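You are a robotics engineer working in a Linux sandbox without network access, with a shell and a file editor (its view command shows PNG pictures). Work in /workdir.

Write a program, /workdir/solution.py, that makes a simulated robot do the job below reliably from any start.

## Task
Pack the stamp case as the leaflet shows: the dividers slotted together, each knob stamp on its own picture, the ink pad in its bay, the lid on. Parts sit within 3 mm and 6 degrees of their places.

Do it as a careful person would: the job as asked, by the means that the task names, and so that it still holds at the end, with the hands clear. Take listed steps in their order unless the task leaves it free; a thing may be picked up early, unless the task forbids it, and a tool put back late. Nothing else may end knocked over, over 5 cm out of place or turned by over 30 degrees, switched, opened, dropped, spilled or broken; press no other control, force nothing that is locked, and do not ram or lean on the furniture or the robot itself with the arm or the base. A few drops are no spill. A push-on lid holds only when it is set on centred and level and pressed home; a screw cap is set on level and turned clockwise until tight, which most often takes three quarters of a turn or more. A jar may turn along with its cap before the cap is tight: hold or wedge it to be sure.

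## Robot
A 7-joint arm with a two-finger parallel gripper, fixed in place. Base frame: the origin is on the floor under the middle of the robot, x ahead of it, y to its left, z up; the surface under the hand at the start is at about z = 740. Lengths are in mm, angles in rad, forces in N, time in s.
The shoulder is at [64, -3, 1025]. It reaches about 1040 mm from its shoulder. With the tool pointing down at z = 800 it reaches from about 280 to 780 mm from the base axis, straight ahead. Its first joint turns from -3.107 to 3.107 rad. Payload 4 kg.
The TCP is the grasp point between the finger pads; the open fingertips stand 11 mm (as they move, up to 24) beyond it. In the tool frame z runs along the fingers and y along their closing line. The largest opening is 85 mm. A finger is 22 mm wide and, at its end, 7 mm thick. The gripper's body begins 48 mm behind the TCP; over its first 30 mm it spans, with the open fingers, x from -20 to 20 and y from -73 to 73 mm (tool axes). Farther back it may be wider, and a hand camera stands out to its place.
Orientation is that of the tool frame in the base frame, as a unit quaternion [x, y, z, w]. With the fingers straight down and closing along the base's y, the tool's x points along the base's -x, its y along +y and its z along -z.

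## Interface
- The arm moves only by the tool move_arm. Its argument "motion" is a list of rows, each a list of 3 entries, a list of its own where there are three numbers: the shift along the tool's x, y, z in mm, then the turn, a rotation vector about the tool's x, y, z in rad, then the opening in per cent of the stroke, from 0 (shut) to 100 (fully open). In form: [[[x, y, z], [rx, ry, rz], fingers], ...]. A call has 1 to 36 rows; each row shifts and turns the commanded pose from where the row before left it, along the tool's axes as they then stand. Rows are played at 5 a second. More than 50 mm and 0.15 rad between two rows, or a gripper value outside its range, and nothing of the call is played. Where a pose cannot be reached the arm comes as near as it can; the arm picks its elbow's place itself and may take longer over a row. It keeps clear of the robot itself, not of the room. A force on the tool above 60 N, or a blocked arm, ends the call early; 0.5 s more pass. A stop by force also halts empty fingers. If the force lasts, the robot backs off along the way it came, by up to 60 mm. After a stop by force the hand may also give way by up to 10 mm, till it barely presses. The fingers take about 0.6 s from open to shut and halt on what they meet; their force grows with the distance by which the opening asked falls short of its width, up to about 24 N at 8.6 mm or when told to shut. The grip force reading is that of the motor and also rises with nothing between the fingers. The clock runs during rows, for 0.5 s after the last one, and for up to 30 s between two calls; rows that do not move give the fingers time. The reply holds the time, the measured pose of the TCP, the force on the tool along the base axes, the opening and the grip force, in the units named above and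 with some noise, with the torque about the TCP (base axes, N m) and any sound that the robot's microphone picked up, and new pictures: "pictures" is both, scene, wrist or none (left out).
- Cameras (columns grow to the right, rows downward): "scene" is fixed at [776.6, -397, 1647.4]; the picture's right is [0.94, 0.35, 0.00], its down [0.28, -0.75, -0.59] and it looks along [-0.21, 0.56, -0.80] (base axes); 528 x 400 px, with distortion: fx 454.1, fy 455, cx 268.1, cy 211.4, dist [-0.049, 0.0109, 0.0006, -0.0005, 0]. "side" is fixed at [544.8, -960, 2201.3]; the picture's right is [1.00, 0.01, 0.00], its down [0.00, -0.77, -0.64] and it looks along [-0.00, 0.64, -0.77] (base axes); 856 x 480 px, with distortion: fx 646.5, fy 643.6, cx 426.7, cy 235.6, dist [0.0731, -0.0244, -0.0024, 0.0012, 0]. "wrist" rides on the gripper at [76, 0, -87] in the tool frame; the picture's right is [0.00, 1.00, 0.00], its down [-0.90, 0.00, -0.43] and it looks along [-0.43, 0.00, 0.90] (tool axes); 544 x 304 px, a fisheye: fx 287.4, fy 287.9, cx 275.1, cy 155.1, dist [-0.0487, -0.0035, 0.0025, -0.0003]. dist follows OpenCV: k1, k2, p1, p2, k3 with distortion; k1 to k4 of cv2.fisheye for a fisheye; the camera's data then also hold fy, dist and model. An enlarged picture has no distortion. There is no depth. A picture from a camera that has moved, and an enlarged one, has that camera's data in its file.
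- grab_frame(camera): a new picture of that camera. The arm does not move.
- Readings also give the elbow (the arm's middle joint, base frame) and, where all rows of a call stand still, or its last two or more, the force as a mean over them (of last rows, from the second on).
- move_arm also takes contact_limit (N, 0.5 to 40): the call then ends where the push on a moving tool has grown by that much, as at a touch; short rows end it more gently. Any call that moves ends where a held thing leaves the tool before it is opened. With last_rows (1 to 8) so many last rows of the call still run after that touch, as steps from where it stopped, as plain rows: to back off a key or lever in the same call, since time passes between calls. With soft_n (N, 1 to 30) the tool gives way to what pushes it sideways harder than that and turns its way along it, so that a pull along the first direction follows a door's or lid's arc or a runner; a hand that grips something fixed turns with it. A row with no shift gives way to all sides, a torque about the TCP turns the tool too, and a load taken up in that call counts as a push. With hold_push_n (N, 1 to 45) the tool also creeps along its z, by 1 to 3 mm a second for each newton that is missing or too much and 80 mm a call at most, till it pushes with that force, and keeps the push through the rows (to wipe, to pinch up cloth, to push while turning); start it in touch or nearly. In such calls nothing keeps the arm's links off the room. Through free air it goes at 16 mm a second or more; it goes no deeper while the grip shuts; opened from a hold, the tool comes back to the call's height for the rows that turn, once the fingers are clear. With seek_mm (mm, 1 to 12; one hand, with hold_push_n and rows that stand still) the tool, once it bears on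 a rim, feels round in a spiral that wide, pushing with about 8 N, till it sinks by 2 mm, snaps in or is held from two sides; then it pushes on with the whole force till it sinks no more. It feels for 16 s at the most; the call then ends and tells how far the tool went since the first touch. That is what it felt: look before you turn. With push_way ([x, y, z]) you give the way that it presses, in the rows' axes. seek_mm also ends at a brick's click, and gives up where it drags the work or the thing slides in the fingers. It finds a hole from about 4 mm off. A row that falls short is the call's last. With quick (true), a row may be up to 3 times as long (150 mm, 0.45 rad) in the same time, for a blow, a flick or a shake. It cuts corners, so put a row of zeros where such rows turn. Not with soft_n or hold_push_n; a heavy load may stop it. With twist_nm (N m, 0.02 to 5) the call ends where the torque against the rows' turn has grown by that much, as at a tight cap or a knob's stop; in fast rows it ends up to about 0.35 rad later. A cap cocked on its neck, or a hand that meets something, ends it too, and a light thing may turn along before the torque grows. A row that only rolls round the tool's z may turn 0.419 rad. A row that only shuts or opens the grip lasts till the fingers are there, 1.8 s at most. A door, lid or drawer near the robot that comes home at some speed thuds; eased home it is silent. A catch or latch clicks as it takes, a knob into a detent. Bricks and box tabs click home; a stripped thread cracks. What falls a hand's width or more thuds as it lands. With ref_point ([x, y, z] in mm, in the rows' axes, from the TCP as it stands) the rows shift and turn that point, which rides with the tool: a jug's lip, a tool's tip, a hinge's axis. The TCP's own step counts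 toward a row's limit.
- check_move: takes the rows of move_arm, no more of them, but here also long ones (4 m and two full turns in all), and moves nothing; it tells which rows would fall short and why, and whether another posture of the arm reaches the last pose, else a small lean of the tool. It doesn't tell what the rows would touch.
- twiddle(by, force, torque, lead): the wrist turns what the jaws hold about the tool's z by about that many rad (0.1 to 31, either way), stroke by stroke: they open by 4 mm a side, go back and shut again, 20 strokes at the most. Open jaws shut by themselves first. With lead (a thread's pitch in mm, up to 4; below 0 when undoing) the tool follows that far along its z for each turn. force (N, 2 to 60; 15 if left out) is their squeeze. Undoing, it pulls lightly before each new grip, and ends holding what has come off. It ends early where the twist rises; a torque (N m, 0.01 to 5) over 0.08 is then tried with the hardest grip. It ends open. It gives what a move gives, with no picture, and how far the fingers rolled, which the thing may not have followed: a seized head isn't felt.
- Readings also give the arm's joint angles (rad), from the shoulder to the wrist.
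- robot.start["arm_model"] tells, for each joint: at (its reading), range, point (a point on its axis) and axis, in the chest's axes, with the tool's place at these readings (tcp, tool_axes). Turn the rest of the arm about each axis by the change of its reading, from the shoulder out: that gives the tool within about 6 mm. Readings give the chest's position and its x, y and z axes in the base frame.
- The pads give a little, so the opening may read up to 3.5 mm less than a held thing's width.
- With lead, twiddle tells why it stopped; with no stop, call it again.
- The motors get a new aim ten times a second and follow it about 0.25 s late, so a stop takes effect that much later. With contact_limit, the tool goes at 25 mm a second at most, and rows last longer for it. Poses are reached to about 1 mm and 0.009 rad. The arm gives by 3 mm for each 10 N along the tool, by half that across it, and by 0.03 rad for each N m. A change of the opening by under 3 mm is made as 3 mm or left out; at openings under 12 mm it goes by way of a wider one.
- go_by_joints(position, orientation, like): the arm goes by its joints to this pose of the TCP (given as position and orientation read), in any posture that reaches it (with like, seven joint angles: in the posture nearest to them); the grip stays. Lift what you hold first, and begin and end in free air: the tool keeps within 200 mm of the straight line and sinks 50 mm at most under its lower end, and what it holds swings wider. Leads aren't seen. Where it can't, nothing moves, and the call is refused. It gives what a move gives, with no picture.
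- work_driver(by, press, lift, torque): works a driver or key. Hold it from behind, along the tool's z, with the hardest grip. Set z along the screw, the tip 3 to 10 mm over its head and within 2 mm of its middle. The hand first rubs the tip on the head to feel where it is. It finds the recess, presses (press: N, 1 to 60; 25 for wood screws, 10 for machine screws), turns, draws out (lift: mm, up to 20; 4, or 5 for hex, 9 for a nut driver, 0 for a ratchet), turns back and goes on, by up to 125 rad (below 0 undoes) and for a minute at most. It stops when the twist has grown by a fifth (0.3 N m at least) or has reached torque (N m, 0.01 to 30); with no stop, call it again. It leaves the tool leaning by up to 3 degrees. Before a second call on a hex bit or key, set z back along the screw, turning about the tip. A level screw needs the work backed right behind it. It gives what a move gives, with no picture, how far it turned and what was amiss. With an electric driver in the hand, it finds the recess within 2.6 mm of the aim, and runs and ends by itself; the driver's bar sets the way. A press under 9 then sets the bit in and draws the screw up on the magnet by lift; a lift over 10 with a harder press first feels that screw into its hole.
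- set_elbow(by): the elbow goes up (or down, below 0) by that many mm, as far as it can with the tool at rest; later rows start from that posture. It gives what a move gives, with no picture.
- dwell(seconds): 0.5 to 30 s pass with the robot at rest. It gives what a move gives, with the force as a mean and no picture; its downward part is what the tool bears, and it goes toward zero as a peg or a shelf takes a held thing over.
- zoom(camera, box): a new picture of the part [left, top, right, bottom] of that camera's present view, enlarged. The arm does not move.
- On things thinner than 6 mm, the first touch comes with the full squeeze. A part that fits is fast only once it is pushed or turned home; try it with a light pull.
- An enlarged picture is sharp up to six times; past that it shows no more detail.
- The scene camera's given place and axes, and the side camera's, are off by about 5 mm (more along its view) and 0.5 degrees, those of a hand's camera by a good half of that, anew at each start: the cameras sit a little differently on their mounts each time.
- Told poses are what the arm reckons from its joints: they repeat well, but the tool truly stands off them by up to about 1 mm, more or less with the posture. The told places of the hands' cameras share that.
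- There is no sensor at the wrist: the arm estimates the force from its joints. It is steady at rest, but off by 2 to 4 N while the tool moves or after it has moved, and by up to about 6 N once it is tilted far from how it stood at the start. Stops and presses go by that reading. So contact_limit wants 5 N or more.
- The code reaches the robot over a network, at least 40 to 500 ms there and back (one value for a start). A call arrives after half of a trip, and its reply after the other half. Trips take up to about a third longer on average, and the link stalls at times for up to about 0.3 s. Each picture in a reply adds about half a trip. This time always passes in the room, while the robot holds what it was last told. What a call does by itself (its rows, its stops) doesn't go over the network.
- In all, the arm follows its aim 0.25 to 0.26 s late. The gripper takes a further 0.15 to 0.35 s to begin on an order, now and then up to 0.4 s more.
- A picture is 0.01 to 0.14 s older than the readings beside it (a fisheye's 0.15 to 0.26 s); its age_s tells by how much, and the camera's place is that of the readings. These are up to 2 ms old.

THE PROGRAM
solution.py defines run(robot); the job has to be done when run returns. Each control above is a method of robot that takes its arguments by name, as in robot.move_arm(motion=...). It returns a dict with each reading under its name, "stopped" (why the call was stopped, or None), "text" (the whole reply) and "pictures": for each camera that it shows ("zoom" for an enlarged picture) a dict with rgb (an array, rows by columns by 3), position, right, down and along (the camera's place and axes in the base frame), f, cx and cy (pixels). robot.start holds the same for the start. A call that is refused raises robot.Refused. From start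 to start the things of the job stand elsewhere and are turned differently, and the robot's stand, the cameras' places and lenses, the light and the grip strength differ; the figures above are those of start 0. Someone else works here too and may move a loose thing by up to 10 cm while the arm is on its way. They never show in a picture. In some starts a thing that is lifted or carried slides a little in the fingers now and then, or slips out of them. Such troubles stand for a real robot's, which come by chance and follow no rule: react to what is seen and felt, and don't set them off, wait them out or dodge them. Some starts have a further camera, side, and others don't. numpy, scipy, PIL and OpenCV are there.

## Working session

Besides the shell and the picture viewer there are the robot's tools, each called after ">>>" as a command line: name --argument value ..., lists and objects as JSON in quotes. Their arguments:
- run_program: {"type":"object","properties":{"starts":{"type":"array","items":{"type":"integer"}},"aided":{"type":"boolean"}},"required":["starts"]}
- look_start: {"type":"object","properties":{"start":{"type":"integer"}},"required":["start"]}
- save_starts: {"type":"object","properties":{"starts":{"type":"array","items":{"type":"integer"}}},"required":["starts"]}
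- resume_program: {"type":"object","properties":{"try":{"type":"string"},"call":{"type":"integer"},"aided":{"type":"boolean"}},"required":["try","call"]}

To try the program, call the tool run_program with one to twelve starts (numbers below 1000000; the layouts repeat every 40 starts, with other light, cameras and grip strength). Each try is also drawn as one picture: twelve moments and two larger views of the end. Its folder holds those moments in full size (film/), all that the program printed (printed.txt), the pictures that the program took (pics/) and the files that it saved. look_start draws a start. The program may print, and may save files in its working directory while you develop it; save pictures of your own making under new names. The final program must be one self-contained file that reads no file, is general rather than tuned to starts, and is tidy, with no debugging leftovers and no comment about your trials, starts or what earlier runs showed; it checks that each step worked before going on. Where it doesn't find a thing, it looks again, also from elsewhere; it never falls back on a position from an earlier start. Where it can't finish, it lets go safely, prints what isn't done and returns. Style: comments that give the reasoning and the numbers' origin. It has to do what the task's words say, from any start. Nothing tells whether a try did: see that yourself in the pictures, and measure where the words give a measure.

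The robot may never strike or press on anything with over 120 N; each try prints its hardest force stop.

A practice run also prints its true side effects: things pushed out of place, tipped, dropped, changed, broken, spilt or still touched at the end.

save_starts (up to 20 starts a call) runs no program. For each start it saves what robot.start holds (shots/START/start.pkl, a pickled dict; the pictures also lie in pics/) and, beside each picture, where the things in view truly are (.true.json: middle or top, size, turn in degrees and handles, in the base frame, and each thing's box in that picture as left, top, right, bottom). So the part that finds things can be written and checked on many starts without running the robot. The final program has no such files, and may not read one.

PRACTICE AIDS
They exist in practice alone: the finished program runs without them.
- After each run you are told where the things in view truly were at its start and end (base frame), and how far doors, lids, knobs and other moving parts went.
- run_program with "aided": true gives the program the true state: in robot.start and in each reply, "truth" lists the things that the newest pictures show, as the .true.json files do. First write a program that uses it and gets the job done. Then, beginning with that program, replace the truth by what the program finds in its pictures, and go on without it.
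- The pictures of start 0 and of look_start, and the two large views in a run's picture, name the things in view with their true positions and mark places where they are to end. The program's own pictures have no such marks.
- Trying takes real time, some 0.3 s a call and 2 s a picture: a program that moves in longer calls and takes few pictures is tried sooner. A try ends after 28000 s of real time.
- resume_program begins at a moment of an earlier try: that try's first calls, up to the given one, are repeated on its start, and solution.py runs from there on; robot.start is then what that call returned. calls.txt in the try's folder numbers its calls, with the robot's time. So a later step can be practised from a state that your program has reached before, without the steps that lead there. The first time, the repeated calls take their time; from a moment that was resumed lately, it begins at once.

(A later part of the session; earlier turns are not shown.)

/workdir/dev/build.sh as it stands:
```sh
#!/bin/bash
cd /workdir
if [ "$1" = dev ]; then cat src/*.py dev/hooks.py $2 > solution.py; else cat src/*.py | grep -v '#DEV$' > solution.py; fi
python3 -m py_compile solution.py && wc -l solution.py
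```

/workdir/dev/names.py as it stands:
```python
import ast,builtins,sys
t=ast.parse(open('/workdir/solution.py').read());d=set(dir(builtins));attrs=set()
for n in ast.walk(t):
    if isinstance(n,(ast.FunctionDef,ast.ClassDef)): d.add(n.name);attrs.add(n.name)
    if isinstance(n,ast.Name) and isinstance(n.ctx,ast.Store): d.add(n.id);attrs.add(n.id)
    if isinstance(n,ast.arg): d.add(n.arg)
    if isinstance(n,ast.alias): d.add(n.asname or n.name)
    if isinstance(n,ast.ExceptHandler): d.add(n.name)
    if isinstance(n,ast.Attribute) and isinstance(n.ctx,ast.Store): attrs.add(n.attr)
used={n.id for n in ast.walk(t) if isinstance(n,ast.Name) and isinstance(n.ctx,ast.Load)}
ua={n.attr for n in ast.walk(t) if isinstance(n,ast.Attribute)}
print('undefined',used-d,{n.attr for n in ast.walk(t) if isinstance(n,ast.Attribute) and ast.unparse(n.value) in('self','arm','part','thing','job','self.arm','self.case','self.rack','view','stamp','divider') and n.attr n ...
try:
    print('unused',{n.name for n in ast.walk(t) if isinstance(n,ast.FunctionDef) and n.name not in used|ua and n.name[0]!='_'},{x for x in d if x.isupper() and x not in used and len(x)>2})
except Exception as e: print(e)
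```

```bash
cd /workdir && sed -n 17,372p src/2_vision.py
```

```text
def hidden(points, eye, solids):
    """Which points have one of the boxes between them and the eye (all in one frame)."""
    blocked = np.zeros(len(points), bool)
    way = eye - points + 1e-9
    for low, high in solids:
        # Boxes are shrunk a little, so that they don't hide their own edges.
        a, b = (low + 0.1 - points) / way, (high - 0.1 - points) / way
        enter, leave = np.minimum(a, b).max(1), np.maximum(a, b).min(1)
        blocked |= (enter < leave) & (leave > 0) & (enter < 1)
    return blocked


def camera_pose(picture):
    axes = np.column_stack([picture[key] for key in ("right", "down", "along")])
    return frame(Rotation.from_matrix(axes).as_matrix(), picture["position"])


class View:
    """An enlarged (so undistorted) picture, with the hand's place when it was taken."""

    def __init__(self, picture, mount, tool, opening):
        self.rgb = np.asarray(picture["rgb"], np.float32)
        self.size = np.array(self.rgb.shape[1::-1])
        self.f = picture["f"]
        self.centre = np.array([picture["cx"], picture["cy"]])
        self.told = camera_pose(picture)
        self.tool = tool
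        self.screens = [(tool, gripper_solids(opening))]
        self.remount(mount)

    def remount(self, mount):
        """Corrects the camera's told place by the error of its mount."""
        self.pose = self.told @ mount
        self.eye = self.pose[:3, 3]

    def project(self, points):
        local = (points - self.eye) @ self.pose[:3, :3]
        return self.centre + self.f * local[..., :2] / np.maximum(local[..., 2:], 1.0)

    def rays(self, pixels):
        flat = (np.asarray(pixels, float) - self.centre) / self.f
        return unit(np.concatenate([flat, np.ones_like(flat[..., :1])], -1) @ self.pose[:3, :3].T)

    def on_level(self, pixels, z):
        rays = self.rays(pixels)
        return self.eye + rays * (z - self.eye[2]) / np.minimum(rays[..., 2:], -0.05)

    def sample(self, pixels):
        pixels = np.asarray(pixels, np.float32)
        return cv2.remap(self.rgb, pixels[..., 0], pixels[..., 1], cv2.INTER_LINEAR,
                         borderMode=cv2.BORDER_REPLICATE)

    def colours(self, points):
        return self.sample(self.project(points)[None])[0]

    def sees(self, points):
        """Which points are in the picture, and not behind the gripper or what it holds."""
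        pixels = self.project(points)
        seen = ((pixels > 3) & (pixels < self.size - 4)).all(1)
        for pose, solids in self.screens:
            seen &= ~hidden(carry(inverse(pose), points), carry(inverse(pose), self.eye), solids)
        return seen

    def flat(self, pose, half, step):
        """The xy plane of a pose, seen square on: columns run along x and rows along y."""
        count = int(round(half / step))
        plane = (inverse(self.pose) @ pose @ shift(-count * step, -count * step))[:3, [0, 1, 3]]
        lens = np.array([[self.f, 0, self.centre[0]], [0, self.f, self.centre[1]], [0, 0, 1]])
        return cv2.warpPerspective(
            self.rgb, lens @ plane @ np.diag([step, step, 1.0]), (2 * count + 1,) * 2,
            flags=cv2.INTER_LINEAR | cv2.WARP_INVERSE_MAP)


# ---------------------------------------------------------------------------- edge fitting

EDGE_FLOOR = 0.025      # least change of colour per pixel, as a share of brightness: above grain


class EdgeScan:
    """How strongly the picture changes across each visible edge point of a shape."""

    def __init__(self, view, shape, pose, reach):
        seen = view.sees(carry(pose, shape.points))
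        seen &= ~hidden(shape.points, carry(inverse(pose), view.eye), shape.solids)
        self.index = np.flatnonzero(seen)
        if not seen.any():
            return
        local, way, bright = np.split(shape.edges[seen], [3, 6], axis=1)
        pixels = view.project(carry(pose, local))
        along = unit(view.project(carry(pose, local + 0.1 * way)) - pixels)
        left = along[:, ::-1] * [1, -1]
        # Pixels by which each point moves across its edge for each of the pose's six changes.
        self.slope = np.column_stack([
            ((view.project(carry(pose @ nudge(change), local)) - pixels) * left).sum(1) / 1e-4
            for change in np.eye(6) * 1e-4])
        self.scale = view.f / np.median(carry(inverse(view.pose) @ pose, local)[:, 2])
        count = int(2 * max(reach * self.scale, 2.0)) + 5
        self.offsets = np.arange(-count, count + 1) * 0.5
        across = pixels[:, None] + self.offsets[:, None] * left[:, None]
        colour = np.mean([view.sample(across + k * along[:, None]) for k in (-1.5, -.5, .5, 1.5)], 0)
        change = 2 * ndimage.gaussian_filter1d(colour, 1.4, axis=1, order=1, mode="nearest")
        self.change = norm(change) * ((bright == 0) | (change.sum(2) > 0))
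        self.strength = self.change / (norm(colour) + 40)

    def nearest(self, reach):
        """For each point, the offset in pixels to the likeliest edge; NaN where there is none."""
        before, here, after = self.change[:, :-2], self.change[:, 1:-1], self.change[:, 2:]
        strength, offsets = self.strength[:, 1:-1], self.offsets[1:-1]
        merit = ((here >= before) & (here > after) & (strength > EDGE_FLOOR)) * np.sqrt(strength)
        merit = merit * np.exp(-(offsets / max(reach * self.scale, 2.0)) ** 2)
        best = np.arange(len(merit)), merit.argmax(1)
        bend = np.minimum(before[best] - 2 * here[best] + after[best], -1e-6)
        summit = offsets[best[1]] + 0.25 * (before[best] - after[best]) / bend
        return np.where(merit[best] > 0, summit, np.nan)


def scan_edges(views, shape, pose, reach):
    scans = [EdgeScan(view, shape, pose, reach) for view in views]
    return [scan for scan in scans if len(scan.index)]


def slide_to_edges(views, shape, pose, reach, lengthwise=1.0):
    """Tries all shifts and turns in the shape's plane up to `reach` (along its x, up to the share
    `lengthwise` of that). Parallel edges would trap a fit that only went downhill."""
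    steps = np.linspace(-reach, reach, 2 * int(min(reach / 0.5, 12)) + 1)
    lever = max(norm(shape.points[:, :2]).max(), 40.0)
    tries = np.array([(lengthwise * x, y, 0, 0, 0, a / lever)
                      for x in steps for y in steps for a in steps[::2] * 0.7], np.float32)
    merit = -1e-3 * norm(tries)
    for scan in scan_edges(views, shape, pose, 2 * reach):
        worth = ndimage.gaussian_filter1d(np.minimum(scan.strength, 0.1), 0.6 * scan.scale, axis=1)
        for slope, row in zip(scan.slope, worth):
            merit += np.interp(tries @ slope, scan.offsets, row)
    return pose @ nudge(tries[merit.argmax()])


# How far a fit may stray from its first guess: x, y, z and the turns about them.
LEVEL = np.array([10, 10, 2, 0.002, 0.002, 0.1])
FREE = np.array([10, 10, 10, 0.2, 0.2, 0.2])


def fit(views, shape, guess, freedom=FREE, reach=1.5):
    """Moves a shape until its edges lie on those in the pictures.

    Returns the pose and the share of its visible edge points that have found an edge.
    """
    pose, share = guess, 0.0
    for narrowing in (1.0, 0.7, 0.5, 0.35, 0.35):
        scans = scan_edges(views, shape, pose, reach)
        if sum(len(scan.index) for scan in scans) < min(0.15 * len(shape.points), 50):
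            return pose, 0.0
        slope = np.vstack([scan.slope for scan in scans])
        offset = np.concatenate([scan.nearest(reach * narrowing) for scan in scans])
        offset = np.nan_to_num(offset, nan=1e3)
        slack = np.concatenate([np.full(len(scan.index), max(0.6, 0.5 * reach * narrowing
                                                             * scan.scale)) for scan in scans])
        step, strayed = np.zeros(6), between(guess, pose)
        for _ in range(6):
            # Points on one edge err together, so about ten of them count as one measurement.
            weight = 0.1 / slack ** 2 / (1 + ((offset - slope @ step) / slack) ** 2 / 2) ** 2
            step = np.linalg.solve((slope.T * weight) @ slope + np.diag(freedom ** -2.0),
                                   (slope.T * weight) @ offset - strayed / freedom ** 2)
        pose = pose @ nudge(step)
        share = np.mean(np.abs(offset - slope @ step) < 1.5 * slack)
    return pose, share


# ---------------------------------------------------------------------------- searching

def straight_directions(view, z):
    """The commonest directions of straight edges on a level, as yaws within a quarter turn."""
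    grey = np.uint8(view.rgb.mean(2))
    lines = cv2.createLineSegmentDetector().detect(grey)[0]
    if lines is None:
        return []
    ends = view.on_level(lines.reshape(-1, 2, 2), z)
    way = (ends[:, 1] - ends[:, 0])[view.sees(ends.mean(1))]
    fourfold, weight = 4 * np.arctan2(way[:, 1], way[:, 0]), np.clip(norm(way) - 15, 0, 150)
    yaws = []
    while len(yaws) < 6 and weight.sum() > 40:
        close = np.abs(wrap(fourfold[:, None] - fourfold)) < 0.1
        group = close[(close @ weight).argmax()]
        yaws.append(np.angle(np.sum((weight * np.exp(1j * fourfold))[group])) / 4)
        weight = weight * ~group
    return yaws


def search_outline(view, shape, foot_z, height):
    """Rough poses, the best first, at which the shape's edges at that height match the picture."""
    step = 1.5
    edges = shape.edges[np.abs(shape.points[:, 2] - height) < 2]
    corners = view.on_level(view.size * np.array([(0, 0), (1, 0), (0, .7), (1, .7)]), foot_z)
    middle = view.on_level(view.size * [0.5, 0.4], foot_z + height)
    count = int(min(norm(corners - middle).max(), 480) / step)
    cells = np.round(edges[:, :2] / step).astype(int)
    span = np.abs(cells).max(0)
    stencils = np.zeros((2, 2 * span[1] + 1, 2 * span[0] + 1), np.float32)
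    np.add.at(stencils, (np.int_(np.abs(edges[:, 3]) > 0.5), *(cells + span).T[::-1]), 1)
    found = []
    for yaw in straight_directions(view, foot_z + height):
        plane = shift(*middle) @ turn(z=yaw)
        image = np.log(cv2.GaussianBlur(view.flat(plane, count * step, step), (0, 0), 0.7) + 20)
        dx, dy = (norm(cv2.Sobel(image, -1, *order)) / 8 for order in ((1, 0), (0, 1)))
        maps = [cv2.blur(cv2.dilate(np.clip((a - 2 * b) / 0.08, 0, 1), np.ones((3, 3))), (3, 3))
                for a, b in ((dx, dy), (dy, dx))]
        for quarter in range(4):
            merit = sum(cv2.filter2D(maps[(k + quarter) % 2], -1,
                                     np.rot90(stencils[k], -quarter).copy(),
                                     borderType=cv2.BORDER_CONSTANT) for k in (0, 1))
            _, best, _, spot = cv2.minMaxLoc(merit)
            found.append((best / len(edges), plane @ shift(*(np.array(spot) - count) * step, -height)
                          @ turn(z=quarter * np.pi / 2)))
    return sorted(found, key=lambda item: -item[0])


def search(views, shape, height, check=None):
    """Poses, the best first, at which the pictures show the shape standing level on the mat.

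    `check(view, pose)` may turn a match down (None) or put it the right way round.
    """
    rough = sorted(((merit, view, pose) for view in views
                    for merit, pose in search_outline(view, shape, MAT_Z, height)[:4]),
                   key=lambda item: -item[0])
    found = []
    for merit, view, pose in rough[:16]:
        pose, share = fit([view], shape, slide_to_edges([view], shape, pose, 3), LEVEL, reach=2.5)
        pose = check(view, pose) if check else pose
        if merit * share > 0.3 and pose is not None:
            found.append((merit * share, pose))
    return distinct(found)


def distinct(found, count=3, gap=6.0):
    """The best few of some (merit, pose) pairs, as poses that differ by more than `gap` mm."""
    poses = []
    for _, pose in sorted(found, key=lambda item: -item[0]):
        if all(np.linalg.norm((pose - other) * [25, 0, 25, 1]) > gap for other in poses):
            poses.append(pose)
        if len(poses) == count:
            break
    return poses


def purity(colours):
    """For red, green and blue: the log of that channel over the stronger of the other two."""
    logs = np.log(colours + 6.0)
    return logs - np.maximum(np.roll(logs, 1, -1), np.roll(logs, 2, -1))


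def check_pad(view, pose):
    """The pad has blue ink at one end, green beside it and red at the other end."""
    for way_round in (pose, pose @ HALF_TURN):
        inks = carry(way_round, [(k * INK_PITCH, 0, PAD_HEIGHT) for k in (2, -1, -2)])
        if np.diag(purity(view.colours(inks))).min() > 0.1:
            return way_round
    return None


def check_lid(view, pose):
    """The lid is plain reddish wood, darker than its handle; the case has the same outline."""
    spots = carry(pose, [(0, 0, HANDLE_TOP)] + [(x, y, LID_HEIGHT) for x in range(-100, 101, 25)
                                               for y in (-55, -30, 30, 55)])
    seen, colours = view.sees(spots), view.colours(spots)
    if not seen[0] or seen.sum() < 10:
        return None
    top = colours[seen][1:]
    darker = np.median(top[:, 1]) < 0.9 * colours[0, 1]
    return pose if darker and np.percentile(purity(top)[:, 0], 20) > 0.1 else None


def check_case(view, pose):
    """The card in the case is paler, in blue above all, than the wood of the bay."""
    card = carry(pose, CELLS + [14, 14, 0])
    bay = carry(pose, [(BAY_X, y, BAY_Z) for y in range(-50, 51, 10)])
    blue = [np.median(c[:, 2] / (c[:, 0] + 1)) for c in map(view.colours, (card, bay))]
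    return pose if blue[0] > 1.12 * blue[1] else None


# ---------------------------------------------------------------------------- the card

INK_STEP, INK_HALF = 0.15, 15.0     # a printed picture is under 28 mm wide


def card_ink(view, case, cell):
    """Where a cell of the card is printed (a mask), or None if it isn't all in sight."""
    around = CELLS[cell] + circle(13, 0, 12)[:, :3]
    if (not view.sees(carry(case, around)).all()
            or hidden(around, carry(inverse(case), view.eye), CASE.solids).any()):
        return None
    image = cv2.GaussianBlur(view.flat(case @ shift(*CELLS[cell]), INK_HALF, INK_STEP), (0, 0), 1)
    image = image / np.percentile(image, 70, axis=(0, 1))
    channel = CELL_CHANNEL[cell]
    tint = image[..., channel] - np.delete(image, channel, 2).max(2)
    count, labels, stats, centres = cv2.connectedComponentsWithStats(
        np.uint8(tint > 0.5 * np.percentile(tint, 93)))
    border = np.r_[0, labels[[0, -1]].ravel(), labels[:, [0, -1]].ravel()]
    mask = ~np.isin(labels, border)
    return mask if 0.06 < mask.mean() < 0.5 and tint[mask].mean() > 0.06 else None


def centre_on_card(view, case):
    """Shifts a rough pose of the case by up to 20 mm, until the blue and the green pictures lie in
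    their cells. (The red row is left out, since the wood is reddish too.)"""
    ink = cv2.GaussianBlur(np.clip(purity(view.flat(case, 130, 1.0)), 0, 0.3), (0, 0), 4)
    merit = sum(ink[y:y + 41, x:x + 41, channel]
                for (x, y, _), channel in zip(np.int_(INK_CENTRES + 110.5), CELL_CHANNEL[:8]))
    return case @ shift(*np.array(cv2.minMaxLoc(merit)[3]) - 20)


def calibrate(views, case):
    """The error of the camera's mount and the case's pose, from the card seen from many sides.
    Also returns the mean misfit in mm."""
    sightings = []
    for view in views:
        rough = centre_on_card(view, case)
        for cell in range(len(CELLS)):
            mask = card_ink(view, rough, cell)
            if mask is not None:
                row, column = np.array(ndimage.center_of_mass(mask)) * INK_STEP - INK_HALF
                pixel = view.project(carry(rough, CELLS[cell] + [column, row, 0]))
                sightings.append((view, cell, pixel))

    def misfit(x):
        for view in views:
            view.remount(nudge(x[:6]))
        centres = carry(case @ nudge(x[6:]), INK_CENTRES)
        errors = [(view.project(centres[cell]) - pixel) * norm(centres[cell] - view.eye) / view.f
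                  for view, cell, pixel in sightings]
        # The mount is off by some 3 mm and 0.005 rad; a sighting by some 0.3 mm.
        return np.concatenate(errors + [0.3 * x[:3] / 3, 0.3 * x[3:6] / 0.005])

    x = least_squares(misfit, np.zeros(12), loss="soft_l1", f_scale=0.3, x_scale="jac").x
    errors = norm(misfit(x)[:-6].reshape(-1, 2))
    DEV['cal'] = (sightings, misfit(x)[:-6].reshape(-1, 2))  #DEV
    return nudge(x[:6]), case @ nudge(x[6:]), errors.mean() if len(errors) > 50 else np.inf


def outline(coverage, spacing=3.0):
    """Edge points round a printed picture, about its middle, with the paper on their left."""
    edges = []
    rise = np.dstack([cv2.Sobel(coverage, -1, *order, ksize=5) for order in ((1, 0), (0, 1))]) / 128
    for contour in cv2.findContours(np.uint8(coverage > 0.5), cv2.RETR_LIST,
                                    cv2.CHAIN_APPROX_NONE)[0]:
        for column, row in contour[::int(spacing / INK_STEP), 0]:
            inward = rise[row, column]
            back = (coverage[row, column] - 0.5) * inward / max(inward @ inward, 0.01)
            x, y = (np.array([column, row]) - back) * INK_STEP - INK_HALF
            edges.append([x, y, 0, *unit(np.array([-inward[1], inward[0]])), 0, 1])
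    return np.array(edges)


def moved(edges, offset):
    return edges + np.r_[offset, 0, 0, 0, 0]
```

```bash
cd /workdir && dev/build.sh && awk 'length>100 {print FILENAME":"NR": "$0}' solution.py | cut -c1-140; python3 dev/names.py; python3 -m pyflakes solution.py 2>&1 | head; cat src/3_fallen.py
```

```text
2168 solution.py
solution.py:340:         colour = np.mean([view.sample(across + k * along[:, None]) for k in (-1.5, -.5, .5, 1.5)], 0)
solution.py:451:             found.append((best / len(edges), plane @ shift(*(np.array(spot) - count) * step, -height)
solution.py:631:         spectrum = 0.6 * self.spectrum(-paleness(image, self.white)) + 0.4 * self.spectrum(-image.min(2))
solution.py:651:         for row, column in np.argwhere((merit > 0.6) & (merit == ndimage.maximum_filter(merit, 15))):
solution.py:769:     """The weighted mean over views and points. Up to a weight of `least`, the unseen counts as 0."""
solution.py:811:     outward, material = np.tile(circle(1, 0, 10)[:, :3], (len(table) // 10, 1)), np.int_(table[:, 5])
solution.py:851:                            [shift(*head) @ ways for head in heads[close][:60:2]], HEAD / 2, STAMP_SPREAD))
solution.py:880:         for layer, ends in zip(direction(b - a), np.int32(np.stack([a, b], 1).clip(-99, 999) + 0.5)):
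solution.py:895:         for a, b in (ends.reshape(2, 2) for found in segments if found is not None for ends in found):
solution.py:899:             p, q = view.on_level(a, z - slope * length / 2), view.on_level(b, z + slope * length / 2)
solution.py:933:                                              direction(item.view.project(ahead) - pixels), DIRECTIONS))
solution.py:975: PAD_FACE = Face([(PAD.edges[::4], 1)], [(-17, PAD_HEIGHT), (17, PAD_HEIGHT)], np.arange(-6, 7) * 0.15)
solution.py:1021:     """Keeps a margin to the straight and the folded arm, and to the wrist's limits of 2.04, 3.05."""
solution.py:1128:             poses = along_arc(self.aim, goal, 0.5 - 0.5 * np.cos(np.linspace(0, np.pi, count)), loaded)
solution.py:1130:             if norm(steps[:, :3]).max() < (30 if loaded else 45) and norm(steps[:, 3:]).max() < 0.145:
solution.py:1251:         fits = [fit(views, self.shape, fit(views, self.shape, start, reach=3)[0]) for start in starts]
solution.py:1336:         """How far it has to be lifted to clear everything, even if it tips by 0.12 rad in the hand."""
solution.py:1423:         return [end @ shift(side * push, aside, z) @ turn(y=side * rise / self.length) @ inverse(end)
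solution.py:1673:         self.held, self.in_hand = None, None    # the part in the hand, and its pose in the tool frame
solution.py:1886:             arm.play([raised(arm.aim, share * rise) for share in (0.05, 0.15, 0.3, 0.5, 0.75, 0.92, 1)])
solution.py:1897:         """The part may have slid in the fingers. If it can't be made out, it is taken not to have."""
solution.py:1986:         """Changes the hold on a divider from its edges to its faces: with the hand pointing a little
solution.py:1991:         tool = min((shift(*SHOULDER[:2]) @ turn(z=bearing) @ shift(np.clip(radius, 630, 720), 0, 990)
solution.py:1992:                     @ turn(z=heading + palm * np.pi / 2) @ turn(x=-palm * 0.3) @ inverse(self.in_hand)
solution.py:2030:             vacant.sort(key=lambda place: apart(place, self.case.pose))     # far from the mat's edge
solution.py:2038:         # A stamp is only laid so that it can be stood up next, even if it is then seen 3 mm too low.
solution.py:2153:         for step in (long, short, long, self.stamps, [self.pad]):   # a short one may lift a long one
undefined set() set()
'NoneType' object has no attribute 'isupper'
python3.13: No module named pyflakes
# ---------------------------------------------------------------------------- fallen parts
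# A part that has slipped from the fingers may lie in any way. So many poses are scored at
# once against pictures from several sides, and the best ones are improved by trial.

class Evidence:
    """Layers of scores from 0 to 1 over a picture; NaN where the hand is in the way."""

    def __init__(self, view, layers):
        self.view = view
        grid = np.mgrid[:view.size[1]:4, :view.size[0]:4][::-1]
        seen = view.sees(view.eye + 300 * view.rays(grid.reshape(2, -1).T)).reshape(grid.shape[1:])
        seen = np.kron(seen, np.ones((4, 4), bool))[:view.size[1], :view.size[0]]
        self.layers = np.where(seen, np.float32(layers), np.float32("nan"))

    def at(self, pixels, layer):
        pixels = np.int32(np.clip(pixels + 0.5, 0, self.view.size - 1))
        return self.layers[layer, pixels[..., 1], pixels[..., 0]]


def showing(evidence, point):
    return [item for item in evidence if item.view.sees(point[None])[0]]


def carry_all(poses, points):
    return points @ poses[:, :3, :3].transpose(0, 2, 1) + poses[:, None, :3, 3]


def eye_in(poses, view):
    return (view.eye - poses[:, None, :3, 3]) @ poses[:, :3, :3]


def mean_score(scores, weights, least):
    """The weighted mean over views and points. Up to a weight of `least`, the unseen counts as 0."""
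    weights = np.where(np.isnan(scores), 0, weights)
    return np.nansum(weights * scores, (0, 2)) / np.maximum(weights.sum((0, 2)), least)


def climb(score, poses, middle, spread, keep=3):
    """Takes the best few poses and tries ever smaller random changes about the part's middle on
    them. Returns the best merit and its pose."""
    random, poses = np.random.default_rng(0), np.reshape(poses, (-1, 4, 4))
    poses = np.array(distinct(zip(score(poses), poses), keep, 15))
    for size in np.geomspace(1, 0.08, 16):
        changes = [np.eye(4)] + [shift(*middle) @ nudge(change) @ shift(*-middle)
                                 for change in random.normal(0, size, (50, 6)) * spread]
        tries = poses[:, None] @ changes
        merit = score(tries.reshape(-1, 4, 4)).reshape(len(poses), -1)
        poses = tries[np.arange(len(poses)), merit.argmax(1)]
    return merit.max(), poses[merit.max(1).argmax()]


# log(red / green) and log(green / blue), taking the card for white: the red, green and blue
# knobs, then the stamps' rubber, wood, and white or grey.
TINTS = np.float32([(0.95, 0.08), (-0.5, 0.43), (-0.45, -0.5), (0.55, 0.15), (0.17, 0.24), (0, 0)])
RUBBER, WOOD, WHITE = 3, 4, 5
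HEAD = np.array([0, 0, 44.0])
STAMP_SPREAD = np.array([4, 4, 4, 0.2, 0.2, 0])


def materials(view, white):
    tint = -np.diff(np.log(cv2.GaussianBlur(view.rgb, (0, 0), 0.7) / np.float32(white) + 6))
    nearest = np.argmin([((tint - own) ** 2).sum(2) for own in TINTS], 0)
    return Evidence(view, [cv2.GaussianBlur(np.float32(nearest == k), (0, 0), view.f / 400)
                           for k in range(len(TINTS))])


def stamp_scorer(evidence, knob):
    """Scores poses by how much of the pictures the stamp's surface would explain, in sq cm."""
    # Rings of ten points: radius, height, the normal's outward and upward parts, area, material.
    table = np.repeat([
        (7, 0, 0, -1, 3.8, RUBBER), (15, 0, 0, -1, 6.4, RUBBER), (20, 5, 1, 0, 7.5, WOOD),
        (20, 11.5, 1, 0, 7.5, WOOD), (17.5, 14, 0, 1, 6.4, WOOD), (11, 14, 0, 1, 4.6, WOOD),
        (7, 18, 1, 0, 4.4, knob), (7, 28, 1, 0, 4.4, knob), (9.6, 35.5, 0.7, -0.7, 4.2, knob),
        (12.2, 40.5, 1, 0, 5, knob), (12.2, 48.5, 1, 0, 5, knob), (9, 51, 0, 1, 2.3, WHITE)], 10, 0)
    outward, material = np.tile(circle(1, 0, 10)[:, :3], (len(table) // 10, 1)), np.int_(table[:, 5])
    points, normals = (outward * table[:, [k]] + UP * table[:, [k + 1]] for k in (0, 2))
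    gain = np.array([1, 1, 1, 0.5, 0.15, 1])[material]      # wood is everywhere, so it says little

    def score(poses):
        totals = []
        for item in evidence:
            sight = unit(eye_in(poses, item.view) - HEAD / 2)
            area = 0.1 * table[:, 4] * np.maximum((sight * normals).sum(2), 0)
            for radius, z in ((FOOT_RADIUS, 5), (FOOT_RADIUS, 12), (7, 24), (HEAD_RADIUS, 44)):
                ahead = (z - points[:, 2]) / (sight[..., 2] + 1e-9)     # is it behind this disc?
                crossing = points[:, :2] + ahead[..., None] * sight[..., :2]
                area = area * ((ahead <= 0) | ((crossing ** 2).sum(2) > radius ** 2))
            match = item.at(item.view.project(carry_all(poses, points)), material)
            total = np.nansum(area * (match * gain - 0.6 * (1 - match)), 1)
            totals.append(np.where(np.isnan(match).mean(1) < 0.3, total, np.nan))
        sunk = np.maximum(TABLE_Z - 2 - carry_all(poses, points)[..., 2].min(1), 0)
        return mean_score(np.array(totals)[..., None], 1, 2) - 0.2 * sunk

    return score


def sphere(count):
    """Turns that take the z axis to directions spread evenly all round."""
    k = np.arange(count) + 0.5
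    return [turn(z=2.4 * n) @ turn(y=np.arccos(1 - 2 * n / count)) for n in k]


def find_stamps(evidence, knob):
    """Rough poses, the best first, of the stamps of one colour. Their turn is left open."""
    aims = np.array([item.view.on_level(item.view.size * [0.5, 0.35], MAT_Z) for item in evidence])
    (x0, y0, _), (x1, y1, _) = aims.min(0) - 280, aims.max(0) + 280
    heads = np.mgrid[x0:x1:6, y0:y1:6, TABLE_Z + 12:MAT_Z + 80:10].reshape(3, -1).T
    votes = np.array([item.at(item.view.project(heads), knob) for item in evidence])
    votes = mean_score(votes[..., None], 1, 3)
    heads = heads[np.argsort(-votes)[:np.sum(votes > 0.4)]]
    ways, found = np.array(sphere(60)) @ shift(*-HEAD), []
    while len(heads) and len(found) < 16:
        close = norm((heads - heads[0]) * [1, 1, 0.4]) < 24
        found.append(climb(stamp_scorer(showing(evidence, heads[0]), knob),
                           [shift(*head) @ ways for head in heads[close][:60:2]], HEAD / 2, STAMP_SPREAD))
        heads = heads[~close]
    stamps = []
    DEV['found'] = found  #DEV
    for merit, pose in sorted(found, key=lambda item: -item[0]):
        if merit > 1.5 and all(norm(carry(pose - other, HEAD)) > 20 for other in stamps):
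            stamps.append(pose)
    return stamps


DIRECTIONS = 12


def direction(way):
    """Sorts directions in a picture into classes of 15 degrees."""
    angle = np.arctan2(way[..., 1], way[..., 0])
    return np.int32(np.round(angle / np.pi * DIRECTIONS)) % DIRECTIONS


def new_edges(view, known):
    """The picture's edges by direction, less those of the known (shape, pose) pairs. A last layer
    tells where it has the warm colour of wood."""
    logs = np.log(cv2.GaussianBlur(view.rgb, (0, 0), 0.7) + 20)
    dx, dy = (cv2.Sobel(logs, -1, *order) / 8 for order in ((1, 0), (0, 1)))
    layers = np.float32([np.clip((norm(dy * c - dx * s) - 2 * norm(dx * c + dy * s)) / 0.05, 0, 1)
                         for c, s in circle(1, 0, 2 * DIRECTIONS)[:DIRECTIONS, :2].tolist()])
    scale = view.f / (view.eye[2] - MAT_Z)      # pixels to the mm
    for shape, pose in known:
        edges = shape.edges[~hidden(shape.points, carry(inverse(pose), view.eye), shape.solids)]
        a, b = (view.project(carry(pose, edges[:, :3] + k * edges[:, 3:6])) for k in (-2, 2))
        for layer, ends in zip(direction(b - a), np.int32(np.stack([a, b], 1).clip(-99, 999) + 0.5)):
            for k in (-1, 0, 1):
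                cv2.polylines(layers[(layer + k) % DIRECTIONS], [ends], False, 0, int(4.5 * scale))
    layers = [np.minimum(2 * cv2.GaussianBlur(layer, (0, 0), 1.5 * scale), 1) for layer in layers]
    return Evidence(view, layers + [logs[..., 0] - logs[..., 2] > 0.3])


def find_lines(evidence):
    """Straight edges that several pictures agree on: (length, pose along it)."""
    z, slope = np.mgrid[TABLE_Z:MAT_Z + 100:3, -0.5:0.5:0.04].reshape(2, -1, 1)
    lines, steps = [], np.linspace(0, 1, 8)[:, None]
    for item in evidence:
        view = item.view
        segments = [cv2.createLineSegmentDetector().detect(np.uint8(view.rgb[..., channel]))[0]
                    for channel in (0, 2)]
        for a, b in (ends.reshape(2, 2) for found in segments if found is not None for ends in found):
            length = norm(view.on_level(a, MAT_Z) - view.on_level(b, MAT_Z))
            if length < 25 or not item.at(a + steps * (b - a), direction(b - a)).mean() > 0.6:
                continue
            p, q = view.on_level(a, z - slope * length / 2), view.on_level(b, z + slope * length / 2)
            scores = []
            for other in evidence:
                pixels = other.view.project(p[:, None] + steps * (q - p)[:, None])
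                scores.append(other.at(pixels, direction(pixels[:, -1:] - pixels[:, :1])))
            merit = mean_score(np.array(scores), 1, 3 * len(steps))
            best = merit.argmax()
            if merit[best] > 0.7:
                x, y, rise = unit(q[best] - p[best]) * np.sign(q[best, 0] - p[best, 0])
                lines.append((length, shift(*(p[best] + q[best]) / 2)
                              @ turn(z=np.arctan2(y, x)) @ turn(y=-np.arcsin(rise))))
    return lines


class Face:
    """A flat face of a part, with long edges along x, to be found among a picture's edges.

    `groups` are (edge points, weight) pairs. Points that have no direction should look like wood,
    and those of negative weight shouldn't be on an edge. `long_edges` holds the (y, z) of two
    edges, and `rolls` the angles by which the part may be turned about them.
    """

    def __init__(self, groups, long_edges, rolls):
        self.edges = np.vstack([edges for edges, _ in groups])
        self.weights = np.concatenate([np.full(len(edges), weight) for edges, weight in groups])
        self.long_edges, self.rolls = long_edges, rolls
        self.normal = unit(np.cross([1, 0, 0], [0, *np.subtract(*long_edges)]))

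    def score(self, evidence, poses):
        here, ahead = (carry_all(poses, self.edges[:, :3] + k * self.edges[:, 3:6]) for k in (0, 1))
        shares, trust = [], []
        for item in evidence:
            pixels = item.view.project(here)
            match = item.at(pixels, np.where(self.edges[:, 3:6].any(1),
                                             direction(item.view.project(ahead) - pixels), DIRECTIONS))
            seen = np.isfinite(match) @ np.maximum(self.weights, 0)
            shares.append(np.nan_to_num(match) @ self.weights / (seen + 1e-6))
            # Seen edge on, the face would fit any one line.
            facing = np.abs(unit(eye_in(poses, item.view))[:, 0] @ self.normal)
            trust.append(np.isfinite(match).mean(1) * np.minimum(facing / 0.2, 1))
        sunk = np.maximum(TABLE_Z - 2 - here[..., 2].min(1), 0)
        return (mean_score(np.array(shares)[..., None], np.array(trust)[..., None],
                           min(0.6 * len(evidence), 2)) - 0.05 * sunk + 0.02 * poses[:, 2, 2])

    def climb(self, evidence, poses):
        return climb(functools.partial(self.score, evidence), poses, self.edges[:, :3].mean(0),
                     [4, 2, 2, self.rolls[1] - self.rolls[0], 0.03, 0.03], keep=2)

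    def find(self, evidence):
        """Its poses, the best first. A long edge is laid on each straight edge in sight, and the
        face is rolled about that and slid along it."""
        span, rough = np.ptp(self.edges[:, 0]), []
        ways = [turn(x=roll) @ shift(0, -y, -z) for roll in self.rolls for y, z in self.long_edges]
        for length, pose in find_lines(evidence):
            room = max(span - 0.8 * length, 8) / 2
            if length < 1.2 * span and len(showing(evidence, pose[:3, 3])) > 1:
                poses = np.vstack([pose @ shift(x) @ ways for x in np.arange(-room, room, 6)])
                merit = self.score(showing(evidence, pose[:3, 3]), poses)
                rough.append((merit.max(), pose[:3, 3], poses[np.argsort(-merit)[:100]]))
        found = [self.climb(showing(evidence, point), poses)
                 for _, point, poses in sorted(rough, key=lambda item: -item[0])[:50]]
        DEV['found'] = found  #DEV
        return distinct([(merit, pose) for merit, pose in found if merit > 0.55], 4, 15)


def divider_face(length):
    x, top = length / 2, DIVIDER_HEIGHT
    slots, mouth = ((-PITCH, 0, PITCH), top) if length == LONG else ((-PITCH / 2, PITCH / 2), 0)
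    return Face([(line((-x, 0, z), (x, 0, z), 8), 1) for z in (0, top)]
                + [(line((end, 0, 0), (end, 0, top)), 1) for end in (-x, x)]
                + [(line((slot, 0, top / 2), (slot, 0, mouth), 3), 1) for slot in slots]
                + [(line((-x, 0, z), (x, 0, z), 14) * [1, 1, 1, 0, 0, 0, 0], 0.7) for z in (6, 20)]
                + [(line((side * (x + 4), 0, z), (side * (x + 20), 0, z)), -1)
                   for side in (-1, 1) for z in (0, top)],
                [(0, 0), (0, top)], np.arange(0, 2 * np.pi, 0.2))


PAD_FACE = Face([(PAD.edges[::4], 1)], [(-17, PAD_HEIGHT), (17, PAD_HEIGHT)], np.arange(-6, 7) * 0.15)
LID_FACE = Face([(rectangle(*CASE_HALF, LID_HEIGHT, step=12), 1),
                 (rectangle(*HANDLE_HALF, HANDLE_TOP, step=6), 1)],
                [(side * CASE_HALF[1], LID_HEIGHT) for side in (-1, 1)], np.arange(-10, 11) * 0.05)
```

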